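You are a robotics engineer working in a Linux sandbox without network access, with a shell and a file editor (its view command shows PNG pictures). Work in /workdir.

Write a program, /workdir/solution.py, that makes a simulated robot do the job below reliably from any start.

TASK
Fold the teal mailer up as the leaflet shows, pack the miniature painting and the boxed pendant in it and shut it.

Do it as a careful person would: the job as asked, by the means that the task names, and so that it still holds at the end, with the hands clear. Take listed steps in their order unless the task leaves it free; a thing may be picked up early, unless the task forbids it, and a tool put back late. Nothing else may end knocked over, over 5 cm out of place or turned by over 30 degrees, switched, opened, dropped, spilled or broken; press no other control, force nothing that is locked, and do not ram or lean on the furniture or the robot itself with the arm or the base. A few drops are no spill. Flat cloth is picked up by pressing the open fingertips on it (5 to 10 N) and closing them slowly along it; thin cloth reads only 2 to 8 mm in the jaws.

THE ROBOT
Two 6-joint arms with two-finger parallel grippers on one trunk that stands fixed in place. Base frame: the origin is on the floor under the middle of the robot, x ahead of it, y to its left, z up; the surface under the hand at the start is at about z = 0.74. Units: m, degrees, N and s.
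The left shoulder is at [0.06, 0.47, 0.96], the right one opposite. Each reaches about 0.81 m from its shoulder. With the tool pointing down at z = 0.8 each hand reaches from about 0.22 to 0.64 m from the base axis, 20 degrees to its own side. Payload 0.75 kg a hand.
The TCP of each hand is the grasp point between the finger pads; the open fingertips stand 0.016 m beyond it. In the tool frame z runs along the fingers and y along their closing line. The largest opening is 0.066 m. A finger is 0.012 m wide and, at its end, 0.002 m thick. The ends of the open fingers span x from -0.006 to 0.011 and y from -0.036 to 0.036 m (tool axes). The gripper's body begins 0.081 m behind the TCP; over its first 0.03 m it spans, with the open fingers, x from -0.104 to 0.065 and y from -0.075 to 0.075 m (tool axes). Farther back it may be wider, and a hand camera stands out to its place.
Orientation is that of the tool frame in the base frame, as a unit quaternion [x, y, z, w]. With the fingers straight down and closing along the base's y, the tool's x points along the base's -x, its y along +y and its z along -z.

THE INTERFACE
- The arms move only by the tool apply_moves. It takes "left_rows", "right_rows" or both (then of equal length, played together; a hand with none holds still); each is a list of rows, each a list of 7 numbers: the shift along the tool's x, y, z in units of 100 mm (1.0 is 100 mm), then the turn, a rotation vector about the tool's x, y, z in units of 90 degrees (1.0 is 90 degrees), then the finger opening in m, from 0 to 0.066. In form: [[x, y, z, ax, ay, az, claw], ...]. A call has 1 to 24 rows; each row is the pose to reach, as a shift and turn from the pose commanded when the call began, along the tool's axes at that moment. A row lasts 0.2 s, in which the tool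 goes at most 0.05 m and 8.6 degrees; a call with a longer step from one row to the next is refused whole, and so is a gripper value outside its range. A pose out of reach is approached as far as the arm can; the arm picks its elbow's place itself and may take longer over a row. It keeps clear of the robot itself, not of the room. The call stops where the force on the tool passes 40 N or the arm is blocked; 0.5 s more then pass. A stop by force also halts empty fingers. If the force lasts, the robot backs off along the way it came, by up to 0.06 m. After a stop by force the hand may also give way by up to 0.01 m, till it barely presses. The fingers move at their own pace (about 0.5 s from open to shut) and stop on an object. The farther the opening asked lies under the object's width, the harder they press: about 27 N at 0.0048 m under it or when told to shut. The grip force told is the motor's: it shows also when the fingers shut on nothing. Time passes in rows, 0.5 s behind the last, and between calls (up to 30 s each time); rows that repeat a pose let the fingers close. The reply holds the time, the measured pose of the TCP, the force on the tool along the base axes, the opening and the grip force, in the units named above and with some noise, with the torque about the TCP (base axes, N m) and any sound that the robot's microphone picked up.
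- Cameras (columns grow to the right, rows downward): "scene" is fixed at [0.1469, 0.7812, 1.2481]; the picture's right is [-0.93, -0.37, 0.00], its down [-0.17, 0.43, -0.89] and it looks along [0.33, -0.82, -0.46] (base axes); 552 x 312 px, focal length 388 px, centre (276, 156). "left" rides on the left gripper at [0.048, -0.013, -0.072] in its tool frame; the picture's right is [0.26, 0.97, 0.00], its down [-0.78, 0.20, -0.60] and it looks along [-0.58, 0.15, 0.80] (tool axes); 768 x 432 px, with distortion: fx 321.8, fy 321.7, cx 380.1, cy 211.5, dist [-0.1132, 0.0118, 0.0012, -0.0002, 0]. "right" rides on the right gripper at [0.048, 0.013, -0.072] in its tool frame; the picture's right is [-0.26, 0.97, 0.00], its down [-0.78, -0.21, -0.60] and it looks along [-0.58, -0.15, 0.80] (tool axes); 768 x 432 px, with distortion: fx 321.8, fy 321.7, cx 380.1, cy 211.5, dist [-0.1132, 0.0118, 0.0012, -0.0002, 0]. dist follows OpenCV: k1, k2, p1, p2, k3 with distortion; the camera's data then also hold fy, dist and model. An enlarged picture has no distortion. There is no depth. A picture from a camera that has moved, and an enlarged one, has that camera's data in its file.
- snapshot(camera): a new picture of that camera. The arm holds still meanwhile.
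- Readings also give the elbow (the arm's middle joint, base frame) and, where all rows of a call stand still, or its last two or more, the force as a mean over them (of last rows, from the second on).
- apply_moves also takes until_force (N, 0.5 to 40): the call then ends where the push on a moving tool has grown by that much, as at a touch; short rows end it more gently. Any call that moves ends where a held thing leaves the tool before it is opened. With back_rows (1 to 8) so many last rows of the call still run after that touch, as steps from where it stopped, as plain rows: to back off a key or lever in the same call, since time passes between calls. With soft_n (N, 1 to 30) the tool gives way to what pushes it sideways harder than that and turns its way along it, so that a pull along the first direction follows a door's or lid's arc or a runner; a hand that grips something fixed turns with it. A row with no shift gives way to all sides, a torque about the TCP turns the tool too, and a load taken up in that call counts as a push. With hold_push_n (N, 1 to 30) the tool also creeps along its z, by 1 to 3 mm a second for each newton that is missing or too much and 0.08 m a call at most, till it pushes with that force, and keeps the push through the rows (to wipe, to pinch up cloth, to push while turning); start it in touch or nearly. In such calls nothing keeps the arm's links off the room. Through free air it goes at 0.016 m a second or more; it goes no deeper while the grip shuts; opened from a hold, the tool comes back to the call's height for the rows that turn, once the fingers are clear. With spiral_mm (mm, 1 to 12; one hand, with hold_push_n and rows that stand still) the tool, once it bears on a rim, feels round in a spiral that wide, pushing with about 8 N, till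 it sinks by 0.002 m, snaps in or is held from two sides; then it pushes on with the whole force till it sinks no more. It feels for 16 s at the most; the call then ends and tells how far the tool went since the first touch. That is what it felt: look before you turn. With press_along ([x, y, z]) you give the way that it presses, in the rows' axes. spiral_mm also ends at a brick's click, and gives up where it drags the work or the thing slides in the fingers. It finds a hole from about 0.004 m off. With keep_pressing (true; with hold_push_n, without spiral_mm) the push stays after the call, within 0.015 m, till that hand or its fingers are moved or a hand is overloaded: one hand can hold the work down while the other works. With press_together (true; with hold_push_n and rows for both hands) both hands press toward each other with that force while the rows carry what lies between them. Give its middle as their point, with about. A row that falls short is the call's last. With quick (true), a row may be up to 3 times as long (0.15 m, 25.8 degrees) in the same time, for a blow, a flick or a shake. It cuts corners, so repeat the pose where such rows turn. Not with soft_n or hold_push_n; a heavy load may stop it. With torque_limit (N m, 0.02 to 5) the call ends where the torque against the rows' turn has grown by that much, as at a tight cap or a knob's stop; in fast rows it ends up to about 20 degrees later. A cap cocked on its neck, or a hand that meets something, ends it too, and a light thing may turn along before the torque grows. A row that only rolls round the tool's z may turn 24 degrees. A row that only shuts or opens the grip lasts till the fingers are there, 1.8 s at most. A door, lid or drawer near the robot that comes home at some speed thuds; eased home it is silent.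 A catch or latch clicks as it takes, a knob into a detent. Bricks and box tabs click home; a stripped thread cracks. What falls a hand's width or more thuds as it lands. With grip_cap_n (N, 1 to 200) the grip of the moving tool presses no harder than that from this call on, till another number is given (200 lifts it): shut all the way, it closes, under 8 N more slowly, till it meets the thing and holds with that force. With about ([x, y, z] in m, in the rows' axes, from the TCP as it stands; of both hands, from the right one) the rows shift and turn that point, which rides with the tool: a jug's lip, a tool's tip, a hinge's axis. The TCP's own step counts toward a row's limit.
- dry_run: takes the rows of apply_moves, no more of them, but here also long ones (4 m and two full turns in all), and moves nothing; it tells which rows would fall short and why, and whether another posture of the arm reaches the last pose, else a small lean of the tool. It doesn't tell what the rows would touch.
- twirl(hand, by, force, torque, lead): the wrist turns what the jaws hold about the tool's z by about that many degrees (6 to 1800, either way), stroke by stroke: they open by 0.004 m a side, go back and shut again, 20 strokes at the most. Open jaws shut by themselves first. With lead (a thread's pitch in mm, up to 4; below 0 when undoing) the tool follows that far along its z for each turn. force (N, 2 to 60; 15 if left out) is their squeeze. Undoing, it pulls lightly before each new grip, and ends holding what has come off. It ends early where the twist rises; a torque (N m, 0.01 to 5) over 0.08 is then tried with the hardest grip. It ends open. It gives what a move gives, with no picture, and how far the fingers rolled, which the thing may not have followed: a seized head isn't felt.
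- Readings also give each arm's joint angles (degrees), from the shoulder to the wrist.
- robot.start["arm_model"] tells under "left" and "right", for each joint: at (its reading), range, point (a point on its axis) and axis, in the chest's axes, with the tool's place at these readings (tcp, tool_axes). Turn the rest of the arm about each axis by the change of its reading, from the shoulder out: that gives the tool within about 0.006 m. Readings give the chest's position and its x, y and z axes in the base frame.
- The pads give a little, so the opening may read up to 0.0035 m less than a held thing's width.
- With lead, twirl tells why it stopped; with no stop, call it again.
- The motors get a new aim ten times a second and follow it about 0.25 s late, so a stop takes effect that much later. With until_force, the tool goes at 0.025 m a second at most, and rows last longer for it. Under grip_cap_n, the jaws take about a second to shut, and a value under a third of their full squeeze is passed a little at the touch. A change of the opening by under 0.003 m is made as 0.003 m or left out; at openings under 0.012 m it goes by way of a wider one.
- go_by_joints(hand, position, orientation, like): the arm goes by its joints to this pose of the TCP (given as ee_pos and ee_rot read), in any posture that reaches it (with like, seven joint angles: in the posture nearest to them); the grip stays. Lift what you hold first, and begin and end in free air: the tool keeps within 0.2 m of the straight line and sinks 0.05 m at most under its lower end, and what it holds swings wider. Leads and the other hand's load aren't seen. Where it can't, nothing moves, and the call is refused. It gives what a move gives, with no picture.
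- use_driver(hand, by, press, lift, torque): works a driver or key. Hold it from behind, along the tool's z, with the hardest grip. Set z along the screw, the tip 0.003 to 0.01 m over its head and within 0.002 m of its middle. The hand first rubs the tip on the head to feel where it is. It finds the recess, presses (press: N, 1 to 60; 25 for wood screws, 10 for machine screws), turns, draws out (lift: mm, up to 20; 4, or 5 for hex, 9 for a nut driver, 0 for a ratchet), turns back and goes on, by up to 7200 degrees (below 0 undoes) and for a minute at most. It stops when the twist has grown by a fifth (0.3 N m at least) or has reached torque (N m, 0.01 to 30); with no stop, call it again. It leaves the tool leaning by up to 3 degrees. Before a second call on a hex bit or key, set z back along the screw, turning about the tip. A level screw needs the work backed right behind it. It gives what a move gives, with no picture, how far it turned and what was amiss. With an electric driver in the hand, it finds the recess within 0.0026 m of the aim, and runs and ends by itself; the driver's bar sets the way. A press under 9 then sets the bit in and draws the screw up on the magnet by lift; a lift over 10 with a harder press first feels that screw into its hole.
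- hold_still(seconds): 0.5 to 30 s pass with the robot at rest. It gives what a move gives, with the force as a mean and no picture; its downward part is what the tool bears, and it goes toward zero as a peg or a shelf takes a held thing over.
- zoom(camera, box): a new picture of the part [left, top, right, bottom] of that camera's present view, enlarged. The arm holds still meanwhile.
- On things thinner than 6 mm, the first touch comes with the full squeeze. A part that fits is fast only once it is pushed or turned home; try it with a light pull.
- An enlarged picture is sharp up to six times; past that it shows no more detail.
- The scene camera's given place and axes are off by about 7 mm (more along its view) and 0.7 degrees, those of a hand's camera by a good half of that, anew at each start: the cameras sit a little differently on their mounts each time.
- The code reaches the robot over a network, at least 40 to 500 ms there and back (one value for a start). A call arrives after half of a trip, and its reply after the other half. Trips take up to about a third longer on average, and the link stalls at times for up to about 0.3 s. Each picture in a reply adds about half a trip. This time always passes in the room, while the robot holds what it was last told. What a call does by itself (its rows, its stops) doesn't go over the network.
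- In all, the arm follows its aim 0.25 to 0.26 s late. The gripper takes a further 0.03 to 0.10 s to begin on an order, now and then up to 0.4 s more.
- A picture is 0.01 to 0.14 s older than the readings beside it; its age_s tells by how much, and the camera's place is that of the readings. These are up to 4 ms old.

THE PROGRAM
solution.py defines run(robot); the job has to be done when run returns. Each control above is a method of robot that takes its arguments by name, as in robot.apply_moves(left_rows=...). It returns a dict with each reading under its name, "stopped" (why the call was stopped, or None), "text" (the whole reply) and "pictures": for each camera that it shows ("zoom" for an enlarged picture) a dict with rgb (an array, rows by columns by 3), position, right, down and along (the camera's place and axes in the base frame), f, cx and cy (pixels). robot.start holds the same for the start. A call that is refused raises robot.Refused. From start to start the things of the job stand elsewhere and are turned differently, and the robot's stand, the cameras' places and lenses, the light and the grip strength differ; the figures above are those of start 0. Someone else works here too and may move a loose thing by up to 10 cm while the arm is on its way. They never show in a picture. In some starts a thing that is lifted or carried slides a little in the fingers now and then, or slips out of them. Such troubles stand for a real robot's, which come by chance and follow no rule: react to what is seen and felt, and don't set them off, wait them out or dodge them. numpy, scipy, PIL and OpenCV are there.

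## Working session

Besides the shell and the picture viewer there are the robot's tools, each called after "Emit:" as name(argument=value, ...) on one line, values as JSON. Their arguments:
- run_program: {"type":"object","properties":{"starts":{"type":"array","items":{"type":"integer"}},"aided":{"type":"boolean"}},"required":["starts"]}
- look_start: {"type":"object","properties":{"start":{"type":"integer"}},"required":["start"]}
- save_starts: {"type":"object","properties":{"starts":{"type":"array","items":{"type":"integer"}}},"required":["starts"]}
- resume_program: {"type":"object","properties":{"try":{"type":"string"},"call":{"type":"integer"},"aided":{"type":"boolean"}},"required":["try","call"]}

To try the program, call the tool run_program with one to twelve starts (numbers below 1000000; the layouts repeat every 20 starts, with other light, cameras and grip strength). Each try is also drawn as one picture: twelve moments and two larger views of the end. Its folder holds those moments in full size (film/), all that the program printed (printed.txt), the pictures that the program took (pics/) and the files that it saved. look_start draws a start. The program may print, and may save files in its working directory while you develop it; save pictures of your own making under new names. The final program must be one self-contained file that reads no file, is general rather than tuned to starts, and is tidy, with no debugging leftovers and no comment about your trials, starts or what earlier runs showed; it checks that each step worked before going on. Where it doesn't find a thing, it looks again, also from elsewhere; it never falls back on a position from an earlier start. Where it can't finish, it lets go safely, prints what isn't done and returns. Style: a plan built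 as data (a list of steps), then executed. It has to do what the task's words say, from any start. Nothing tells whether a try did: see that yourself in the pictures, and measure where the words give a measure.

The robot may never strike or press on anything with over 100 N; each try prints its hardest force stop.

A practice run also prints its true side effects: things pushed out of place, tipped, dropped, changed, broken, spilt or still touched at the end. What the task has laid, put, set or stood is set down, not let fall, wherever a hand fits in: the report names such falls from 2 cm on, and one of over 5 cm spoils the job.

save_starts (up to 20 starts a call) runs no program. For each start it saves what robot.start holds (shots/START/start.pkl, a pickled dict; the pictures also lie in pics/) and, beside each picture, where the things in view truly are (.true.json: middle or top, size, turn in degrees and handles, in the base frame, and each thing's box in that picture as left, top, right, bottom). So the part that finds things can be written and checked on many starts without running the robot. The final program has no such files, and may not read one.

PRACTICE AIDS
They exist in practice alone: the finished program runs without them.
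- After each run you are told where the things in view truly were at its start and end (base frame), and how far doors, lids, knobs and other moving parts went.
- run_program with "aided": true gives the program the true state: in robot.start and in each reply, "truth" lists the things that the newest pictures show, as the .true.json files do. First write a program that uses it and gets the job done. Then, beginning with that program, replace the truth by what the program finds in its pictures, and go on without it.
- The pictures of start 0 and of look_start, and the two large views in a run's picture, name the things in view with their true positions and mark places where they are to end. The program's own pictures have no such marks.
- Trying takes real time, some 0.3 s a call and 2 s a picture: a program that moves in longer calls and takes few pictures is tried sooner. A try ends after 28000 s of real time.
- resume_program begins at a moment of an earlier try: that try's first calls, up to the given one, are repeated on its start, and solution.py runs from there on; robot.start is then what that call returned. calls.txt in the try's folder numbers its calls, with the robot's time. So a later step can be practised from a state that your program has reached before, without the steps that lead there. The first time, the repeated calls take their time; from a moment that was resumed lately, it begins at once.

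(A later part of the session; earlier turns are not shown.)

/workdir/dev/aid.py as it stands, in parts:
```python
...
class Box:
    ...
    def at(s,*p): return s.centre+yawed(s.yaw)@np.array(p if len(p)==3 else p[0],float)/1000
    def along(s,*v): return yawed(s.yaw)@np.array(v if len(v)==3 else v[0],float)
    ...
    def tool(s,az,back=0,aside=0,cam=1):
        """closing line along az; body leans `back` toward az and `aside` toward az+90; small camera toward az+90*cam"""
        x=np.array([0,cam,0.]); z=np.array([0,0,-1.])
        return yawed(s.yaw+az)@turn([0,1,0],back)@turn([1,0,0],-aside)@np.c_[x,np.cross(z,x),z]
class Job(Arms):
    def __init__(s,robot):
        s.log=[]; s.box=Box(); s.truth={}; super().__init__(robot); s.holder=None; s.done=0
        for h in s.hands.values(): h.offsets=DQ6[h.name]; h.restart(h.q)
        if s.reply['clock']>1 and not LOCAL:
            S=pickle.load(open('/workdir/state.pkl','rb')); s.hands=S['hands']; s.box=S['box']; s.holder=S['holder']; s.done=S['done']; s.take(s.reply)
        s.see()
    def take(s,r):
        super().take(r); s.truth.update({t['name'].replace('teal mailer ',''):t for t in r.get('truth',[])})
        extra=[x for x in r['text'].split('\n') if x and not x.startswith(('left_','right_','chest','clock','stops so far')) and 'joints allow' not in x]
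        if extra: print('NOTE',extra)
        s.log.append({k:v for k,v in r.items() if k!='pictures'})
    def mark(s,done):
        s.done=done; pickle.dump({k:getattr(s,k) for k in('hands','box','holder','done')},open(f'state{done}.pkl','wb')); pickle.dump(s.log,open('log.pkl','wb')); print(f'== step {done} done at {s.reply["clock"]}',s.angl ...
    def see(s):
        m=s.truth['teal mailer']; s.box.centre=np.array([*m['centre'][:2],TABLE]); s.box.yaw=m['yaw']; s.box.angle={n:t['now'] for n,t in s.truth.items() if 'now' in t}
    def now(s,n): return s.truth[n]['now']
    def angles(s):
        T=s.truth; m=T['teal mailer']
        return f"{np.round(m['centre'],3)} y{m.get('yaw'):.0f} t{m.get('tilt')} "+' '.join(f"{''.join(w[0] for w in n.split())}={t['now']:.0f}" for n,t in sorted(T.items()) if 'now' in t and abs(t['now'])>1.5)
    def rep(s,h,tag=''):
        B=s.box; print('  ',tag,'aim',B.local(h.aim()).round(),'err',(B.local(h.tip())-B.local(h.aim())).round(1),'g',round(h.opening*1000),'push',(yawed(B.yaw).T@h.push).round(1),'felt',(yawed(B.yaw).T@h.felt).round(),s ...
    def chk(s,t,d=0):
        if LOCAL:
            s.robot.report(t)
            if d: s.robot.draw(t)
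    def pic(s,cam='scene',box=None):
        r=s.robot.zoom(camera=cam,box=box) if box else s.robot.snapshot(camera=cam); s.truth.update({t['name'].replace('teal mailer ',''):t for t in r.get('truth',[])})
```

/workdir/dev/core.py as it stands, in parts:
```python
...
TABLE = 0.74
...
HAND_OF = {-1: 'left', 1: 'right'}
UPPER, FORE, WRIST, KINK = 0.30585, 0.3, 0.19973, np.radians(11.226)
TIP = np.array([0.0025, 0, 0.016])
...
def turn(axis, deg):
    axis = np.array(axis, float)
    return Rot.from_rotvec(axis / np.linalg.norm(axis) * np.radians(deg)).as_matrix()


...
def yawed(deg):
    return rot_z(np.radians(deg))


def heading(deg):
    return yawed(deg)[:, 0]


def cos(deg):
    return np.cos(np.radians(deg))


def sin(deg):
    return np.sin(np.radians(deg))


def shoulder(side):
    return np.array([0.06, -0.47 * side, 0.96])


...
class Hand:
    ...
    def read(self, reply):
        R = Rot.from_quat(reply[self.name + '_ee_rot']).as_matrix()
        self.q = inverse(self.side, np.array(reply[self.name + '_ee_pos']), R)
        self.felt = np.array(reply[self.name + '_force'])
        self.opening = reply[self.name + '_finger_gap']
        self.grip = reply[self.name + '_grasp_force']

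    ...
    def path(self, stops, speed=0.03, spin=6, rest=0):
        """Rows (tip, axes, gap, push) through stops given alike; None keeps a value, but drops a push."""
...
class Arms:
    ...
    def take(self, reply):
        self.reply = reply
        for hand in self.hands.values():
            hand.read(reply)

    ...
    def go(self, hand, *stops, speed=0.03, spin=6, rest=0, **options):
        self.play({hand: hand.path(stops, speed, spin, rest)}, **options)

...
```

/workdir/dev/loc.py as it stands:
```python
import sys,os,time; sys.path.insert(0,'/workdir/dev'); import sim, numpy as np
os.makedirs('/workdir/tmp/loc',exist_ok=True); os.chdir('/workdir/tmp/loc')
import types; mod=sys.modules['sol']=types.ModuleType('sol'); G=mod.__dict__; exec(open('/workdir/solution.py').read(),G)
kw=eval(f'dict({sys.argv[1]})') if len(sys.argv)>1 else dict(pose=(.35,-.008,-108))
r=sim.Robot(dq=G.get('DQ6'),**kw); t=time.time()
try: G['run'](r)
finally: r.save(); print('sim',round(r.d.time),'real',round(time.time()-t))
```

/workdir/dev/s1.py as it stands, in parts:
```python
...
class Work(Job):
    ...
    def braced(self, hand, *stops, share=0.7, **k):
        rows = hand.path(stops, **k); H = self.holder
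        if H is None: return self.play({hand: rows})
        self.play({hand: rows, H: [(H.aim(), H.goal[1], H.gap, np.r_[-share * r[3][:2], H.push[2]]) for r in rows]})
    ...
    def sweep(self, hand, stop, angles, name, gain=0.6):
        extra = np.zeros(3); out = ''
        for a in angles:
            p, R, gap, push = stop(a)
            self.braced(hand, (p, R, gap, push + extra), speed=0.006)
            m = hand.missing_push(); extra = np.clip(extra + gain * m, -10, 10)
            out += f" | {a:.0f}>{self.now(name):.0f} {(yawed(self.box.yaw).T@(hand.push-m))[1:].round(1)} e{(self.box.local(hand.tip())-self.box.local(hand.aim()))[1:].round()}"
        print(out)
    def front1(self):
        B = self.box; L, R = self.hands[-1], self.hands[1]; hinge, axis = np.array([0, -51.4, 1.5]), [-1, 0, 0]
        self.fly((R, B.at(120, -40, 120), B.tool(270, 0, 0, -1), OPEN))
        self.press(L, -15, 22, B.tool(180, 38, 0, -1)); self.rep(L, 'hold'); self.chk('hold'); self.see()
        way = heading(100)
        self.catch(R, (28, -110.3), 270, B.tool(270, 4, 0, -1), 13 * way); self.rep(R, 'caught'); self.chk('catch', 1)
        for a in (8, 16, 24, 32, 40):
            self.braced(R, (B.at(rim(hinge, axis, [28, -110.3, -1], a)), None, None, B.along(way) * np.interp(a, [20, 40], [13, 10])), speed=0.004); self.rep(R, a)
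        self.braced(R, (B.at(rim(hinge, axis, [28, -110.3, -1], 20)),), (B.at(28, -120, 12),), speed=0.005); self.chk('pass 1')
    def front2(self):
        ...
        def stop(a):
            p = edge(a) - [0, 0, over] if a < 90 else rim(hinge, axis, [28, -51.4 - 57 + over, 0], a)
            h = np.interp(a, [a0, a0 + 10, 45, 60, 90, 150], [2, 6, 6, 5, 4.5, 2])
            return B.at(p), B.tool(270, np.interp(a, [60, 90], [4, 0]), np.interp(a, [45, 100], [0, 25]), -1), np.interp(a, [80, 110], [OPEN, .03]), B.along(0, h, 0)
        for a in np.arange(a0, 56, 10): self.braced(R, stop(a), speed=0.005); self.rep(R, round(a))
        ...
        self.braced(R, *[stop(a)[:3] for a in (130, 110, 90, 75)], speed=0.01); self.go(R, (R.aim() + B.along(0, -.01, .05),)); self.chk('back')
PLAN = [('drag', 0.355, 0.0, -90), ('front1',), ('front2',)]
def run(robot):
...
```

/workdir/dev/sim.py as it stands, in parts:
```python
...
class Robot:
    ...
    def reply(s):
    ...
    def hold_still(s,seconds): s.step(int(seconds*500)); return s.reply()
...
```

```bash
cd /workdir; cat > dev/geo.py <<'E'
"""static clearance checks with my own mock"""
import sys; sys.path.insert(0,'/workdir/dev'); import sim, mujoco, numpy as np
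exec(open('/workdir/dev/core.py').read()); exec(open('/workdir/dev/aid.py').read())
def rim(hinge, axis, point, deg): return hinge + turn(axis, deg) @ (np.array(point, float) - hinge)
class Geo:
    def __init__(s,x=.355,y=0,yaw=-90):
        s.r=sim.Robot(pose=(x,y,yaw),items=((.37,.45,-90),(.37,-.45,-90))); s.B=Box(); s.B.centre=np.array([x,y,TABLE]); s.B.yaw=yaw; s.bad={}
        n=s.r.names; s.pairs=np.array([(i,j) for i,j in s.r.pairs]); s.fp=np.array([(i,j) for i,a in enumerate(n) if 'finger' in a for j,b in enumerate(n) if b in sim.PAN])
    def angles(s,**k):
        s.r.d.qpos[s.r.qa]=0
        for key,a in k.items():
            for n,i in zip(sim.PAN,s.r.qa):
                ab=''.join(w[0] for w in n.split())
                if ab==key or (n.startswith(('left','right')) and ab[1:]==key and key not in('fw','bw','l','tf')): s.r.d.qpos[i]=np.radians(a)
    def hand(s,side,p,R,gap=0,finger=0):
        h=HAND_OF[side]; p=s.B.at(p)-R@(TIP+[0,finger*gap/2,0]); w=np.linalg.norm(p-R[:,2]*WRIST-shoulder(side))
        q=sim.ik(h,p,R); s.r.d.qpos[s.r.ji[h]]=q; D=np.degrees(q)
        for k in(1,-1): s.r.d.joint(f'{h}f{k}').qpos=gap/2
        s.bad[h]={h[0]+' reach':(.597-w)*1000,h[0]+' q5':175-abs(D[5]),h[0]+' q3':175-abs(D[3]),h[0]+' q4':D[4]-10,h[0]+' q4+':125-D[4]}; return D
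    def away(s,side): s.hand(side,[330*side,0,250],s.B.tool(0,0,0,1)); s.bad[HAND_OF[side]]={}
    def clear(s,skip=(),far=.03):
        m,d=s.r.m,s.r.d; mujoco.mj_kinematics(m,d); out={}; n=s.r.names
        for P in(s.pairs,s.fp):
            k=np.linalg.norm(d.geom_xpos[P[:,0]]-d.geom_xpos[P[:,1]],axis=1)<m.geom_rbound[P[:,0]]+m.geom_rbound[P[:,1]]+far
            for i,j in P[k]:
                name=n[i]+'|'+n[j]
                if any(all(w in name for w in sk.split('&')) for sk in skip): continue
                x=mujoco.mj_geomDistance(m,d,i,j,far,None)
                if x<far: out[name]=x*1000-(20 if 'stand' in name else 0)
        for b in s.bad.values(): out.update(b)
        return out
    def worst(s,c,n=4): return [f'{k} {v:.0f}' for k,v in sorted(c.items(),key=lambda e:e[1])[:n]]
def merge(cs):
    o={}
    for c in cs:
        for k,v in c.items(): o[k]=min(o.get(k,99),v)
    return o
def search(f,lo,hi,n=600,x0=None,seed=0):
    rg=np.random.default_rng(seed); lo,hi=np.array(lo,float),np.array(hi,float)
    def sc(x): v=np.clip(np.array(list(f(x).values())+[30.]),-60,30); return -5*np.log(np.exp(-v/5).sum())
    X=[lo+(hi-lo)*rg.random(len(lo)) for _ in range(n//2)]+([np.array(x0,float)] if x0 is not None else []); S=[sc(x) for x in X]; res=[]
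    for i in np.argsort(S)[::-1][:3]:
        x,b=X[i],S[i]
        for k in range(n//4):
            y=np.clip(x+(hi-lo)*rg.normal(size=len(lo))*.1*(1-k/(n//4))**2*(rg.random(len(lo))<.6),lo,hi); v=sc(y)
            if v>b: x,b=y,v
        res.append((b,x))
    for b,x in sorted(res,key=lambda e:-e[0]): print(round(b,1),x.round(),Geo.worst(None,f(x),6))
def leaning(B,az,lean,xaz):
    a=np.radians(az); return yawed(B.yaw)@turn([-np.sin(a),np.cos(a),0],lean)@yawed(xaz)@np.diag([1,-1,-1.])
E
cat > tmp/g1.py <<'E'
import sys; sys.path.insert(0,'dev'); from geo import *
G=Geo(); B=G.B; H=np.array([0,-51.4,1.5])
def f(x):
    cs=[]; G.hand(-1,[x[0],x[1],3],leaning(B,x[2],x[3],x[4])); X=x[0]+x[5]
    for a,dy,z,l,g in((0,0,0,0,.066),(10,30,35,0,.066),(45,0,-10,x[6]*.3,.066),(70,0,-10,x[6]*.7,.066),(90,0,-10,x[6],.066),(120,0,0,x[6],.03),(147,0,0,x[6],.03)):
        G.angles(fw=a); p=rim(H,[-1,0,0],[X,-110.3+(12 if a>80 else 0),0],a)+[0,dy,z*(a<80)]
        R=B.tool(270,4*(a<80),l,-1); G.hand(1,p,R,g,int(np.sign(R[:,1]@B.along(0,-1,0)))); cs.append(G.clear(['right finger&front wall','stand&right']))
    return merge(cs)
search(f,[-25,15,100,15,0,40,15],[10,28,230,45,360,48,38],500)
E
time python3 tmp/g1.py
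```

```text
11.3 [ -4.  22. 131.  36.   5.  40.  19.] ['r q5 17', 'left finger-1|back wall 19', 'left rail|right cam 24', 'left finger1|front wall 26', 'left finger1|back wall 27', 'right finger-1|right front ear 28']
11.2 [ -1.  19. 129.  37.   5.  46.  16.] ['r q5 17', 'left finger-1|back wall 20', 'right finger-1|right front ear 23', 'left finger1|front wall 24', 'left rail|right cam 25', 'left rail|lid 29']
10.1 [ -8.  25. 141.  36. 360.  46.  22.] ['left finger-1|back wall 16', 'r q5 17', 'left rail|right cam 22', 'left finger1|back wall 23', 'right finger-1|right front ear 24', 'r q4 25']
real	0m2.641s
user	0m2.783s
sys	0m0.059s
```

```bash
cd /workdir; python3 - <<'P'
s=open('dev/aid.py').read()
s=s.replace("class Job","""    def lean(s,az,by,cam): return yawed(s.yaw)@turn(heading(az+90),by)@yawed(cam)@np.diag([1,-1,-1.])
class Job""")
open('dev/aid.py','w').write(s)
s=open('dev/s1.py').read()
s=s.replace("-15, 22, B.tool(180, 38, 0, -1)","-6, 22, B.lean(131, 36, 5)").replace("[28,","[32,").replace("(28,","(32,").replace("(8, 16, 24, 32, 40)","(8, 16, 22, 28)").replace("[0, 25]), -1)","[0, 20]), -1)")
open('dev/s1.py','w').write(s)
P
cat dev/core.py dev/aid.py dev/s1.py > solution.py; python3 dev/loc.py 2>&1 | grep -v '^   [0-9]' | cut -c1-400
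```

```text
   drag aim [-121.  -34.    3.] err [-2.2  1.2  0.4] g -1 push [  0.   0. -12.] felt [-0.  1. 10.] [0.357 0.    0.742] y-93 t0 
   drag aim [103.  39.   3.] err [-0.7 -2.3  0.2] g -1 push [  0.   0. -12.] felt [ 0. -1. 14.] [0.357 0.    0.742] y-93 t0 
    drag touch ['r:right outer wall', 'l:left outer wall'] near [] 
   drag aim [-118.   -8.    3.] err [-1.6  0.9  0.4] g -1 push [  0.   0. -12.] felt [0. 1. 6.] [ 0.356 -0.     0.742] y-90 t0 
   drag aim [118.   4.   3.] err [-0.4 -0.1  0.3] g -1 push [  0.   0. -12.] felt [ 0. -1. 13.] [ 0.356 -0.     0.742] y-90 t0 
    drag touch ['r:right outer wall', 'l:left outer wall'] near [] 
== step 1 done at 16.100000000001955 [ 0.355 -0.     0.742] y-90 t0 
   hold aim [-6. 22.  3.] err [1.  0.2 2.4] g -1 push [  0.   0. -22.] felt [-2. -1. 24.] [ 0.355 -0.001  0.742] y-90 t0 
    hold touch ['l:base'] near [] 
   caught aim [  32. -110.   -1.] err [0.9 0.7 1.2] g 67 push [-2.3 12.8 -4. ] felt [  5. -15.   8.] [ 0.355 -0.001  0.742] y-90 t0 
    catch touch ['l:base', 'r:table', 'r:front wall'] near [] 
    pass 1 touch ['l:base', 'r:front wall'] near ['left rail|right cam 12'] 
== step 2 done at 39.9000000000028 [ 0.354 -0.001  0.741] y-90 t0 fw=10
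 | 65>68 [5.5 3. ] e[4. 3.] | 75>76 [4.2 0.1] e[1. 1.] | 85>85 [ 4.  -1.8] e[-0.  1.] | 95>95 [ 3.2 -0.1] e[-0.  3.] | 105>106 [ 4.2 -3.5] e[0. 2.] | 115>118 [ 6.1 -9. ] e[1. 0.] | 125>126 [ 3.1 -5.8] e[-1.  1.] | 135>134 [ 1.3 -3.9] e[-2.  2.] | 140>138 [ 1.3 -4.3] e[-2.  2.] | 145>142 [ 1.6 -5.2] e[-2.  3.]
   top aim [ 32. -12.  31.] err [-1.6 -2.4  2.7] g 31 push [-2.   3.7 -9.1] felt [ 5. -7. 13.] [ 0.353 -0.002  0.741] y-90 t0 fw=142 lfe=-11 rfe=-12
    top touch ['l:base', 'r:front wall'] near ['left rail|right cam 19'] 
    back touch ['l:base', 'r:front wall'] near ['left rail|right cam 18'] 
== step 3 done at 56.70000000002333 [ 0.353 -0.001  0.742] y-90 t0 fw=83
sim 57 real 11
```

Emit:
run_program(starts=[6], aided=true)

```text
start 6: the program crashed; ended at 18 s after 10 calls; force stops 0; side effects: none; picture: runs/030_start6/film.png
truly, at the start (base frame, m): teal mailer middle [0.35, -0.008, 0.741], turned -108.0 degrees; miniature painting middle [0.365, 0.304, 0.748], turned -84.0 degrees; teal mailer inside top [0.354, -0.009, 0.743], turned -108.0 degrees; boxed pendant middle [0.338, -0.267, 0.749], turned -91.0 degrees; teal mailer right wall top middle [0.303, -0.152, 0.741], turned to -0.0 degrees (shut 90.0, open 0.0); teal mailer right outer wall middle [0.314, -0.12, 0.741], turned to -0.0 degrees (shut 90.0, open 0.0); teal mailer right inner wall middle [0.293, -0.182, 0.741], turned to -0.0 degrees (shut 90.0, open 0.0); teal mailer right back ear middle [0.392, -0.135, 0.741], turned to 0.0 degrees (shut 90.0, open 0.0); teal mailer right front ear middle [0.241, -0.085, 0.741], turned to -0.0 degrees (shut 90.0, open 0.0); teal mailer right lid wing middle [0.472, -0.152, 0.741], turned to 0.0 degrees (shut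 90.0, open 0.0); teal mailer back wall middle [0.428, -0.034, 0.741], turned to -0.0 degrees (shut 90.0, open 0.0); teal mailer left front ear middle [0.308, 0.119, 0.741], turned to -0.0 degrees (shut 90.0, open 0.0); teal mailer front wall middle [0.274, 0.017, 0.741], turned to 0.0 degrees (shut 90.0, open 0.0); teal mailer left wall top middle [0.398, 0.135, 0.741], turned to -0.0 degrees (shut 90.0, open 0.0); teal mailer left inner wall middle [0.408, 0.165, 0.741], turned to -0.0 degrees (shut 90.0, open 0.0); teal mailer left outer wall middle [0.387, 0.104, 0.741], turned to -0.0 degrees (shut 90.0, open 0.0)
truly, at the end (base frame, m): teal mailer middle [0.357, 0.001, 0.742], turned -92.0 degrees; miniature painting middle [0.365, 0.304, 0.748], turned -84.0 degrees; teal mailer inside top [0.361, 0.001, 0.743], turned -92.0 degrees; boxed pendant middle [0.338, -0.267, 0.749], turned -91.0 degrees; teal mailer left outer wall middle [0.36, 0.119, 0.741], turned to -0.0 degrees (shut 90.0, open 0.0); teal mailer right outer wall middle [0.353, -0.117, 0.741], turned to -0.0 degrees (shut 90.0, open 0.0); teal mailer left wall top middle [0.361, 0.152, 0.742], turned to 0.5 degrees (shut 90.0, open 0.0); teal mailer right wall top middle [0.352, -0.15, 0.742], turned to 1.0 degrees (shut 90.0, open 0.0); teal mailer right inner wall middle [0.352, -0.181, 0.742], turned to -0.0 degrees (shut 90.0, open 0.0); teal mailer left inner wall middle [0.362, 0.184, 0.742], turned to -0.0 degrees (shut 90.0, open 0.0); teal mailer right back ear middle [0.433, -0.108, 0.742], turned to 0.1 degrees (shut 90.0, open 0.0); teal mailer left front ear middle [0.28, 0.111, 0.742], turned to 0.1 degrees (shut 90.0, open 0.0); teal mailer left back ear middle [0.439, 0.106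, 0.742], turned to 0.1 degrees (shut 90.0, open 0.0); teal mailer right front ear middle [0.274, -0.104, 0.742], turned to 0.1 degrees (shut 90.0, open 0.0); teal mailer front wall middle [0.276, 0.003, 0.742], turned to 0.1 degrees (shut 90.0, open 0.0); teal mailer back wall middle [0.438, -0.001, 0.742], turned to -0.0 degrees (shut 90.0, open 0.0)
truly, parts that move: teal mailer right wall top turns from 90 (shut) to 0 (open) degrees: -0 at the start, -0 to 1 on the way, 1 at the end; teal mailer right outer wall turns from 90 (shut) to 0 (open) degrees: -0 at the start, -0.1 to -0 on the way, -0 at the end; teal mailer right inner wall turns from 90 (shut) to 0 (open) degrees: -0 at the start, -0 to -0 on the way, -0 at the end; teal mailer right back ear turns from 90 (shut) to 0 (open) degrees: 0 at the start, 0 to 0.1 on the way, 0.1 at the end; teal mailer right front ear turns from 90 (shut) to 0 (open) degrees: -0 at the start, -0 to 0.1 on the way, 0.1 at the end; teal mailer right lid wing turns from 90 (shut) to 0 (open) degrees: 0 at the start, 0 to 0 on the way, 0 at the end; teal mailer back wall turns from 90 (shut) to 0 (open) degrees: -0 at the start, -0 to -0 on the way, -0 at the end; teal mailer left front ear turns from 90 (shut) to 0 (open) degrees: -0 at the start, -0 to 0.1 on the way, 0.1 at the end
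   drag aim [-121.  -34.    3.] err [-4.1  4.6 -0.7] g 0 push [  0.   0. -12.] felt [1. 8. 5.] [0.357 0.    0.741] y-97 t0 
   drag aim [103.  39.   3.] err [-1.4 -8.4 -0.9] g 0 push [  0.   0. -12.] felt [ 4. -5. 14.] [0.357 0.    0.741] y-97 t0 
   drag aim [-118.  -17.    3.] err [-2.   1.6 -0.5] g 0 push [  0.   0. -12.] felt [1. 3. 4.] [0.357 0.001 0.741] y-92 t0 
   drag aim [116.  11.   3.] err [-0.7 -2.  -0.9] g 0 push [  0.   0. -12.] felt [ 3. -5. 13.] [0.357 0.001 0.741] y-92 t0 
Traceback (most recent call last):
  File "solution.py", line 339, in run
    if i >= w.done: getattr(w, name)(*args); w.mark(i + 1)
                                             ~~~~~~^^^^^^^
  File "solution.py", line 249, in mark
    s.done=done; pickle.dump({k:getattr(s,k) for k in('hands','box','holder','done')},open(f'state{done}.pkl','wb')); pickle.dump(s.log,open('log.pkl','wb')); print(f'== step {done} done at {s.reply["clock"]}',s.angles())
                 ~~~~~~~~~~~^^^^^^^^^^^^^^^^^^^^^^^^^^^^^^^^^^^^^^^^^^^^^^^^^^^^^^^^^^^^^^^^^^^^^^^^^^^^^^^^^^^^^^^^
_pickle.PicklingError: Can't pickle <class '<run_path>.Hand'>: import of module '<run_path>' failed
```

```bash
cd /workdir; python3 - <<'P'
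s=open('dev/aid.py').read()
s=s.replace("s.hands=S['hands']; s.box=S['box']; s.holder=S['holder']; s.done=S['done']; s.take(s.reply)",
"[s.hands[k].__dict__.update(v) for k,v in S['hands'].items()]; s.box.__dict__.update(S['box']); s.holder=s.hands.get(S['holder']); s.done=S['done']; s.calls=S['calls']-1; s.truth=S['truth']; s.take(s.reply)")
s=s.replace("pickle.dump({k:getattr(s,k) for k in('hands','box','holder','done')},","pickle.dump(dict(hands={k:h.__dict__ for k,h in s.hands.items()},box=s.box.__dict__,holder=s.holder and s.holder.side,done=done,calls=s.calls,truth=s.truth),")
s=s.replace("s.log=[];","s.log=[]; s.calls=-1;").replace("super().take(r);","super().take(r); s.calls+=1;").replace("    def pic(s,cam='scene',box=None):\n","    def pic(s,cam='scene',box=None):\n        s.calls+=1\n")
s=s.replace("""done at {s.reply["clock"]}'""","""done, call {s.calls}, t {s.reply["clock"]:.0f}'""")
open('dev/aid.py','w').write(s)
s=open('dev/s1.py').read()
s=s.replace("* 3.3 +","* 5.3 +")
open('dev/s1.py','w').write(s)
P
cat dev/core.py dev/aid.py dev/s1.py > solution.py; python3 dev/loc.py 2>&1 | grep '==' | cut -c1-400
```

```text
== step 1 done, call 5, t 10 [ 0.357 -0.001  0.742] y-91 t0 
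== step 2 done, call 19, t 33 [ 0.356 -0.002  0.742] y-91 t0 fw=10
== step 3 done, call 37, t 50 [ 0.355 -0.002  0.742] y-91 t0 fw=83
```

Emit:
run_program(starts=[6], aided=true)

```text
start 6: the program ran to its end; ended at 68 s after 42 calls; force stops 0; side effects: mailer is still touched; picture: runs/031_start6/film.png
truly, at the start (base frame, m): teal mailer middle [0.35, -0.008, 0.741], turned -108.0 degrees; miniature painting middle [0.365, 0.304, 0.748], turned -84.0 degrees; teal mailer inside top [0.354, -0.009, 0.743], turned -108.0 degrees; boxed pendant middle [0.338, -0.267, 0.749], turned -91.0 degrees; teal mailer right wall top middle [0.303, -0.152, 0.741], turned to -0.0 degrees (shut 90.0, open 0.0); teal mailer right outer wall middle [0.314, -0.12, 0.741], turned to -0.0 degrees (shut 90.0, open 0.0); teal mailer right inner wall middle [0.293, -0.182, 0.741], turned to -0.0 degrees (shut 90.0, open 0.0); teal mailer right back ear middle [0.392, -0.135, 0.741], turned to 0.0 degrees (shut 90.0, open 0.0); teal mailer right front ear middle [0.241, -0.085, 0.741], turned to -0.0 degrees (shut 90.0, open 0.0); teal mailer right lid wing middle [0.472, -0.152, 0.741], turned to 0.0 degrees (shut 90.0, open 0.0); teal mailer back wall middle [0.428, -0.034, 0.741], turned to -0.0 degrees (shut 90.0, open 0.0); teal mailer left front ear middle [0.308, 0.119, 0.741], turned to -0.0 degrees (shut 90.0, open 0.0); teal mailer front wall middle [0.274, 0.017, 0.741], turned to 0.0 degrees (shut 90.0, open 0.0); teal mailer left wall top middle [0.398, 0.135, 0.741], turned to -0.0 degrees (shut 90.0, open 0.0); teal mailer left inner wall middle [0.408, 0.165, 0.741], turned to -0.0 degrees (shut 90.0, open 0.0); teal mailer left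 outer wall middle [0.387, 0.104, 0.741], turned to -0.0 degrees (shut 90.0, open 0.0)
truly, at the end (base frame, m): teal mailer middle [0.358, 0.0, 0.741], turned -90.0 degrees; miniature painting middle [0.365, 0.304, 0.748], turned -84.0 degrees; teal mailer inside top [0.362, 0.0, 0.743], turned -90.0 degrees; boxed pendant middle [0.338, -0.267, 0.749], turned -91.0 degrees; teal mailer back wall middle [0.439, 0.0, 0.741], turned to 0.0 degrees (shut 90.0, open 0.0); teal mailer front wall middle [0.299, 0.0, 0.77], turned to 74.5 degrees (shut 90.0, open 0.0); teal mailer left back ear middle [0.438, 0.107, 0.742], turned to 0.1 degrees (shut 90.0, open 0.0); teal mailer left outer wall middle [0.358, 0.118, 0.741], turned to 0.0 degrees (shut 90.0, open 0.0); teal mailer right front ear middle [0.299, -0.107, 0.768], turned to -0.9 degrees (shut 90.0, open 0.0); teal mailer left front ear middle [0.299, 0.107, 0.768], turned to -0.9 degrees (shut 90.0, open 0.0); teal mailer right back ear middle [0.438, -0.107, 0.742], turned to 0.1 degrees (shut 90.0, open 0.0); teal mailer lid middle [0.519, 0.0, 0.742], turned to -0.0 degrees (shut 90.0, open 0.0); teal mailer right outer wall middle [0.358, -0.118, 0.741], turned to 0.0 degrees (shut 90.0, open 0.0); teal mailer left wall top middle [0.358, 0.151, 0.742], turned to 0.5 degrees (shut 90.0, open 0.0); teal mailer left lid wing middle [0.519, 0.098, 0.742], turned to 0.0 degrees (shut 90.0, open 0.0); teal mailer right wall top middle [0.358, -0.151, 0.742], turned to 0.5 degrees (shut 90.0, open 0.0)
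truly, parts that move: teal mailer right wall top turns from 90 (shut) to 0 (open) degrees: -0 at the start, -0 to 0.6 on the way, 0.5 at the end; teal mailer right outer wall turns from 90 (shut) to 0 (open) degrees: -0 at the start, -0.1 to -0 on the way, 0 at the end; teal mailer right inner wall turns from 90 (shut) to 0 (open) degrees: -0 at the start, -0 to -0 on the way, -0 at the end; teal mailer right back ear turns from 90 (shut) to 0 (open) degrees: 0 at the start, 0 to 0.1 on the way, 0.1 at the end; teal mailer right front ear turns from 90 (shut) to 0 (open) degrees: -0 at the start, -12 to 0.1 on the way, -0.9 at the end; teal mailer right lid wing turns from 90 (shut) to 0 (open) degrees: 0 at the start, 0 to 0 on the way, 0 at the end; teal mailer back wall turns from 90 (shut) to 0 (open) degrees: -0 at the start, -0 to -0 on the way, 0 at the end; teal mailer left front ear turns from 90 (shut) to 0 (open) degrees: -0 at the start, -12 to 0.1 on the way, -0.9 at the end
1.8 -0.6] g 0 push [  0.   0. -12.] felt [1. 5. 5.] [ 0.357 -0.003  0.741] y-96 t0 
   drag aim [103.  39.   3.] err [ 0.4 -1.  -0.9] g 0 push [  0.   0. -12.] felt [ 5. -5. 13.] [ 0.357 -0.003  0.741] y-96 t0 
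   drag aim [-120.  -15.    3.] err [-0.7 -1.6 -0.5] g 0 push [  0.   0. -12.] felt [4. 6. 3.] [0.358 0.001 0.741] y-90 t0 
   drag aim [115.  10.   3.] err [ 0.8  2.9 -0.8] g 0 push [  0.   0. -12.] felt [ 2. -3. 11.] [0.358 0.001 0.741] y-90 t0 
== step 1 done, call 10, t 20 [0.358 0.001 0.742] y-90 t0 
   hold aim [-6. 22.  3.] err [1.4 1.3 0.5] g 0 push [  0.   0. -22.] felt [-8. -9. 27.] [0.358 0.    0.741] y-90 t0 
   caught aim [  32. -110.   -1.] err [-0.4 -0.4  0.7] g 66 push [-2.3 12.8 -4. ] felt [ 12. -19.  10.] [0.358 0.    0.741] y-90 t0 
   8 aim [  32. -110.    7.] err [-0.2 -0.3 -2.3] g 66 push [-2.3 12.8  0. ] felt [-7. -9. -7.] [0.358 0.    0.741] y-90 t0 fw=5
   16 aim [  32. -109.   15.] err [-0.2 -1.  -3.8] g 66 push [-2.3 12.8  0. ] felt [ -1. -12.  -8.] [0.358 0.    0.741] y-90 t0 fw=12
   22 aim [  32. -107.   21.] err [-0.2 -0.6 -1.6] g 66 push [-2.2 12.5  0. ] felt [  2. -14.  -6.] [0.358 0.    0.741] y-90 t0 fw=19
   28 aim [  32. -105.   27.] err [-0.2 -0.6 -2.1] g 66 push [-2.  11.6  0. ] felt [  3. -12.  -6.] [0.358 0.    0.741] y-90 t0 fw=25
== step 2 done, call 24, t 47 [0.358 0.    0.741] y-90 t0 fw=7
   7 aim [  32. -110.    3.] err [-1.4 -0.4 -0.3] g 66 push [0. 2. 0.] felt [ 8. -7.  3.] [0.358 0.    0.741] y-90 t0 fw=7
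   17 aim [  32. -108.   13.] err [-1.5 -0.2 -2.2] g 66 push [0. 6. 0.] felt [-5. -6. -6.] [0.358 0.    0.741] y-90 t0 fw=15
   27 aim [  32. -105.   23.] err [-1.3 -0.9 -3.1] g 66 push [0. 6. 0.] felt [-1. -6. -8.] [0.358 0.    0.741] y-90 t0 fw=24
   37 aim [  32. -100.   32.] err [-1.2 -0.4 -1.3] g 66 push [0. 6. 0.] felt [-0. -7. -6.] [0.358 0.    0.741] y-90 t0 fw=36
   47 aim [ 32. -93.  39.] err [-1.3  1.9  0.6] g 66 push [0.  5.9 0. ] felt [-0. -6. -5.] [0.358 0.    0.741] y-90 t0 fw=49
 | 65>68 [ 6.9 -2.5] e[ 3. -0.] | 75>79 [ 6.1 -1.8] e[ 4. -1.] | 85>87 [2.7 2. ] e[ 2. -1.] | 95>97 [0.7 5.8] e[2. 1.] | 105>106 [0.1 5.5] e[1. 1.] | 115>115 [0.6 3.9] e[0. 2.] | 125>124 [-0.2  3.2] e[-1.  2.] | 135>134 [0.3 1.4] e[-0.  2.] | 140>138 [-0.8  2. ] e[-1.  2.] | 145>141 [-0.6  0.8] e[-2.  3.]
   top aim [32. -9. 33.] err [-3.3 -1.9  3.3] g 30 push [ 1.8  0.2 -1.9] felt [ 6. -8. 10.] [0.358 0.    0.741] y-90 t0 fw=141 lfe=-12 rfe=-12
== step 3 done, call 42, t 68 [0.358 0.    0.741] y-90 t0 fw=74
```

```bash
cd /workdir
python3 - <<'P'
s=open('dev/s1.py').read()
s=s.replace("PLAN = [","""    def dwell(self):
        B = self.box; L, R = self.hands[-1], self.hands[1]; hinge, axis = np.array([0, -51.4, 1.5]), [-1, 0, 0]
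        def stop(a): return B.at(rim(hinge, axis, [32, -51.4 - 46, 0], a)), B.tool(270, 0, 20, -1), .03, np.zeros(3)
        self.go(R, (B.at(32, -85, 80),), (B.at(32, -85, 40),)); low = 60
        for top, wait in ((115, 30), (143, 0), (143, 10), (143, 30), (160, 0)):
            self.sweep(R, stop, list(range(low + 20, top - 9, 20)) + [top, top], 'front wall'); a = self.now('front wall')
            if wait: self.take(self.robot.hold_still(seconds=wait))
            b = self.now('front wall')
            self.braced(R, *[stop(a)[:3] for a in np.linspace(top, low, 5)], speed=0.01); print(top, wait, a, b, '->', self.now('front wall')); self.chk('')
        self.take(self.robot.hold_still(seconds=30)); print(self.angles())
PLAN = [""").replace("('front2',)]","('front2',), ('dwell',)]")
open('dev/s1b.py','w').write(s)
P
cat dev/core.py dev/aid.py dev/s1b.py > solution.py; python3 dev/loc.py 2>&1 | tail -17 | cut -c1-200; cp runs/031_start6/state3.pkl state.pkl
```

```text
115 30 112.9 113.0 -> 83.0
     touch ['l:base', 'r:front wall'] near [] 
 | 80>85 [0.3 1.3] e[2. 1.] | 100>98 [-1.4  0.1] e[-3. -0.] | 120>117 [-1.3  0.2] e[-4.  0.] | 143>136 [-2.7  4.2] e[-7.  4.] | 143>137 [ 0.7 -0.9] e[-6.  3.]
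143 0 137.3 137.3 -> 83.0
     touch ['l:base', 'r:front wall'] near ['left rail|right cam 0'] 
 | 80>86 [0.3 1.3] e[2. 1.] | 100>99 [-1.4  0. ] e[-3. -0.] | 120>118 [-1.3  0.1] e[-4.  0.] | 143>136 [-2.7  4.3] e[-7.  3.] | 143>137 [ 0.7 -0.9] e[-6.  3.]
143 10 137.3 138.0 -> 83.0
     touch ['l:base', 'r:front wall'] near ['left rail|right cam 18'] 
 | 80>87 [0.2 1.3] e[2. 1.] | 100>100 [-1.4  0. ] e[-3. -0.] | 120>119 [-1.3  0. ] e[-5.  0.] | 143>137 [-2.8  4.4] e[-8.  3.] | 143>138 [ 0.8 -0.9] e[-7.  3.]
143 30 137.7 138.1 -> 83.0
     touch ['l:base', 'r:front wall'] near ['left rail|right cam 0'] 
 | 80>87 [0.2 1.3] e[1. 1.] | 100>101 [-1.4 -0. ] e[-3. -0.] | 120>120 [-1.3 -0.1] e[-5. -0.] | 140>135 [-2.2  3.2] e[-7.  3.] | 160>151 [-1.4  4.9] e[-8.  6.] | 160>154 [ 4.6 -4.5] e[-6.  5.]
160 0 154.3 154.3 -> 90.7
     touch ['l:base', 'r:front wall'] near ['left rail|right cam 0', 'left finger1|right finger1 18', 'left finger-1|right finger1 20'] 
[0.354 0.006 0.742] y-92 t0 fw=91
== step 4 done, call 72, t 192 [0.354 0.006 0.742] y-92 t0 fw=91
sim 192 real 25
```

Emit:
resume_program(try="031_start6", call=42, aided=true)

```text
start 6: the program ran to its end; ended at 216 s after 35 calls; force stops 0; side effects: mailer is still touched; picture: runs/032_start6/film.png
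truly, at the start (base frame, m): teal mailer middle [0.35, -0.008, 0.741], turned -108.0 degrees; miniature painting middle [0.365, 0.304, 0.748], turned -84.0 degrees; teal mailer inside top [0.354, -0.009, 0.743], turned -108.0 degrees; boxed pendant middle [0.338, -0.267, 0.749], turned -91.0 degrees; teal mailer right wall top middle [0.303, -0.152, 0.741], turned to -0.0 degrees (shut 90.0, open 0.0); teal mailer right outer wall middle [0.314, -0.12, 0.741], turned to -0.0 degrees (shut 90.0, open 0.0); teal mailer right inner wall middle [0.293, -0.182, 0.741], turned to -0.0 degrees (shut 90.0, open 0.0); teal mailer right back ear middle [0.392, -0.135, 0.741], turned to 0.0 degrees (shut 90.0, open 0.0); teal mailer right front ear middle [0.241, -0.085, 0.741], turned to -0.0 degrees (shut 90.0, open 0.0); teal mailer right lid wing middle [0.472, -0.152, 0.741], turned to 0.0 degrees (shut 90.0, open 0.0); teal mailer back wall middle [0.428, -0.034, 0.741], turned to -0.0 degrees (shut 90.0, open 0.0); teal mailer left front ear middle [0.308, 0.119, 0.741], turned to -0.0 degrees (shut 90.0, open 0.0); teal mailer front wall middle [0.274, 0.017, 0.741], turned to 0.0 degrees (shut 90.0, open 0.0); teal mailer left wall top middle [0.398, 0.135, 0.741], turned to -0.0 degrees (shut 90.0, open 0.0); teal mailer left inner wall middle [0.408, 0.165, 0.741], turned to -0.0 degrees (shut 90.0, open 0.0); teal mailer left outer wall middle [0.387, 0.104, 0.741], turned to -0.0 degrees (shut 90.0, open 0.0)
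truly, at the end (base frame, m): teal mailer middle [0.36, 0.0, 0.741], turned -90.0 degrees; miniature painting middle [0.365, 0.304, 0.748], turned -84.0 degrees; teal mailer inside top [0.364, 0.0, 0.743], turned -90.0 degrees; boxed pendant middle [0.338, -0.267, 0.749], turned -91.0 degrees; teal mailer front wall middle [0.307, -0.001, 0.771], turned to 88.1 degrees (shut 90.0, open 0.0); teal mailer back wall middle [0.441, 0.0, 0.741], turned to 0.0 degrees (shut 90.0, open 0.0); teal mailer right front ear middle [0.298, -0.106, 0.769], turned to -26.1 degrees (shut 90.0, open 0.0); teal mailer left back ear middle [0.439, 0.107, 0.742], turned to 0.1 degrees (shut 90.0, open 0.0); teal mailer left outer wall middle [0.359, 0.118, 0.742], turned to 0.1 degrees (shut 90.0, open 0.0); teal mailer right outer wall middle [0.36, -0.118, 0.742], turned to 0.0 degrees (shut 90.0, open 0.0); teal mailer left front ear middle [0.297, 0.105, 0.769], turned to -26.1 degrees (shut 90.0, open 0.0); teal mailer right back ear middle [0.44, -0.108, 0.742], turned to 0.1 degrees (shut 90.0, open 0.0); teal mailer lid middle [0.52, 0.0, 0.742], turned to -0.0 degrees (shut 90.0, open 0.0); teal mailer right wall top middle [0.36, -0.151, 0.742], turned to 0.4 degrees (shut 90.0, open 0.0); teal mailer left wall top middle [0.359, 0.15, 0.742], turned to 0.4 degrees (shut 90.0, open 0.0); teal mailer left lid wing middle [0.52, 0.099, 0.742], turned to 0.0 degrees (shut 90.0, open 0.0)
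truly, parts that move: teal mailer right wall top turns from 90 (shut) to 0 (open) degrees: -0 at the start, -0 to 0.6 on the way, 0.4 at the end; teal mailer right outer wall turns from 90 (shut) to 0 (open) degrees: -0 at the start, -0.1 to -0 on the way, 0 at the end; teal mailer right inner wall turns from 90 (shut) to 0 (open) degrees: -0 at the start, -0 to -0 on the way, -0 at the end; teal mailer right back ear turns from 90 (shut) to 0 (open) degrees: 0 at the start, 0 to 0.1 on the way, 0.1 at the end; teal mailer right front ear turns from 90 (shut) to 0 (open) degrees: -0 at the start, -44.7 to 0.1 on the way, -26.1 at the end; teal mailer right lid wing turns from 90 (shut) to 0 (open) degrees: 0 at the start, 0 to 0 on the way, 0 at the end; teal mailer back wall turns from 90 (shut) to 0 (open) degrees: -0 at the start, -0 to -0 on the way, 0 at the end; teal mailer left front ear turns from 90 (shut) to 0 (open) degrees: -0 at the start, -44.7 to 0.1 on the way, -26.1 at the end
 | 80>81 [ 1.4 -5. ] e[-1. -3.] | 100>96 [-1.8  3.5] e[-3.  0.] | 115>111 [-1.7  4.3] e[-4.  1.] | 115>113 [0.1 2.4] e[-2.  1.]
115 30 112.6 115.7 -> 74.5
 | 80>81 [ 1.2 -3.1] e[-1. -1.] | 100>97 [-0.5 -0.4] e[-3. -1.] | 120>116 [-2.1  3.6] e[-4. -0.] | 143>137 [-3.3  7.3] e[-5.  2.] | 143>139 [-0.1  2.7] e[-4.  1.]
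143 0 138.8 138.8 -> 78.1
 | 80>81 [ 0.4 -1.8] e[-1. -1.] | 100>96 [-1.   0.5] e[-3. -1.] | 120>117 [-1.   1.9] e[-3. -0.] | 143>137 [-1.3  4.3] e[-4.  2.] | 143>139 [0.9 1.2] e[-4.  2.]
143 10 138.6 139.8 -> 82.3
 | 80>84 [ 2.  -3.4] e[ 2. -2.] | 100>96 [-1.5  0.4] e[-3. -1.] | 120>116 [-2.1  3. ] e[-4. -1.] | 143>136 [-2.8  7.1] e[-4.  3.] | 143>138 [-0.5  3.3] e[-4.  2.]
143 30 137.7 139.8 -> 82.5
 | 80>83 [ 1.5 -3.1] e[ 1. -2.] | 100>95 [-2.1  2.1] e[-3. -1.] | 120>113 [-2.7  3.9] e[-5.  0.] | 140>136 [-0.5  2.4] e[-4.  1.] | 160>145 [-1.8  8.4] e[-7.  8.] | 160>152 [ 5.2 -4.9] e[-4.  4.]
160 0 151.9 151.9 -> 88.1
[0.36  0.    0.741] y-90 t0 fw=88 lfe=-26 rfe=-26
== step 4 done, call 77, t 216 [0.36  0.    0.741] y-90 t0 fw=88 lfe=-26 rfe=-26
```

```bash
cd /workdir
cat > tmp/g2.py <<'E'
import sys; sys.path.insert(0,'dev'); from geo import *
G=Geo(); B=G.B; G.away(1)
def f(x):
    cs=[]; G.hand(-1,[x[0],x[1],3],leaning(B,x[2],x[3],x[4]))
    for k in(dict(fw=83,bw=90),dict(fw=90,bw=83,lfe=86,lbe=86),dict(fw=88,bw=88,lfe=90,lbe=90,low=90,lwt=90,liw=90)):
        G.angles(**k); cs.append(G.clear())
    c=merge(cs); m,d=G.r.m,G.r.d
    return c
print('base holder'); search(f,[-40,-25,150,15,0],[0,10,250,45,360],600)
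def f2(x):
    cs=[]; G.hand(-1,[x[0],x[1],3],leaning(B,x[2],x[3],x[4]))
    for a in(60,90,110,125,146):
        G.angles(fw=83,bw=a,l=4); cs.append(G.clear(['finger&left outer','finger&left wall top','finger&left inner']))
    return merge(cs)
print('side holder'); search(f2,[-142,-35,150,15,0],[-120,0,250,45,360],600)
H=np.array([0,51.6,1.5])
def f3(x):
    cs=[]; G.away(-1)
    for a in(0,25,50):
        G.angles(fw=83,bw=a); R=B.tool(x[0],4,-x[1],x[2]>0 and 1 or -1); G.hand(1,rim(H,[1,0,0],[92,198.6,0],a),R,.066,int(np.sign(R[:,1]@B.along(0,1,0)))); cs.append(G.clear(['right finger&right lid wing']))
    return merge(cs)
print('back lifter'); search(f3,[69,0,-1],[71,25,1],200)
E
python3 tmp/g2.py
```

```text
base holder
-0.3 [ -6.   3. 241.  15.  90.] ['left cam|lid 3', 'left finger-1|front wall 7', 'left finger1|front wall 8', 'left rail|left wall top 18', 'left rail|front wall 20', 'left rail|left outer wall 20']
-1.7 [ -7. -14. 185.  15.  90.] ['left cam|lid 3', 'left finger-1|front wall 5', 'left finger1|front wall 7', 'left cam|left lid wing 11', 'left cam|back wall 13', 'left rail|left wall top 19']
-2.8 [-10.  -5. 227.  15. 133.] ['left finger-1|front wall 0', 'left rail|lid 7', 'left cam|left wall top 9', 'left cam|left inner wall 11', 'left cam|left outer wall 12', 'left finger1|front wall 13']
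side holder
17.7 [-142.  -18.  168.   39.   43.] ['left finger-1|left back ear 26', 'left finger1|left back ear 28', 'l q4 28', 'left rail|table 28', 'l q5 74', 'l q4+ 87']
17.0 [-142.  -19.  181.   43.  235.] ['left rail|table 23', 'l q4 25', 'left finger-1|left front ear 28', 'l q3 77', 'l q5 83', 'l q4+ 90']
15.7 [-142.  -24.  175.   43.  237.] ['left rail|table 22', 'left finger-1|left front ear 24', 'left finger1|left front ear 26', 'l q4 27', 'l q3 87', 'l q4+ 88']
back lifter
-0.7 [69. 11.  1.] ['right finger-1|lid 1', 'right finger1|lid 10', 'right finger1|tuck flap 14', 'r reach 20', 'right finger-1|back wall 22', 'right finger-1|right back ear 25']
-0.7 [70. 10.  0.] ['right finger-1|lid 1', 'right finger1|lid 10', 'right finger1|tuck flap 14', 'r reach 20', 'right finger-1|back wall 22', 'right finger-1|right back ear 25']
-0.7 [70. 11.  1.] ['right finger-1|lid 1', 'right finger1|lid 10', 'right finger1|tuck flap 14', 'r reach 21', 'right finger-1|back wall 22', 'right finger-1|right back ear 25']
```

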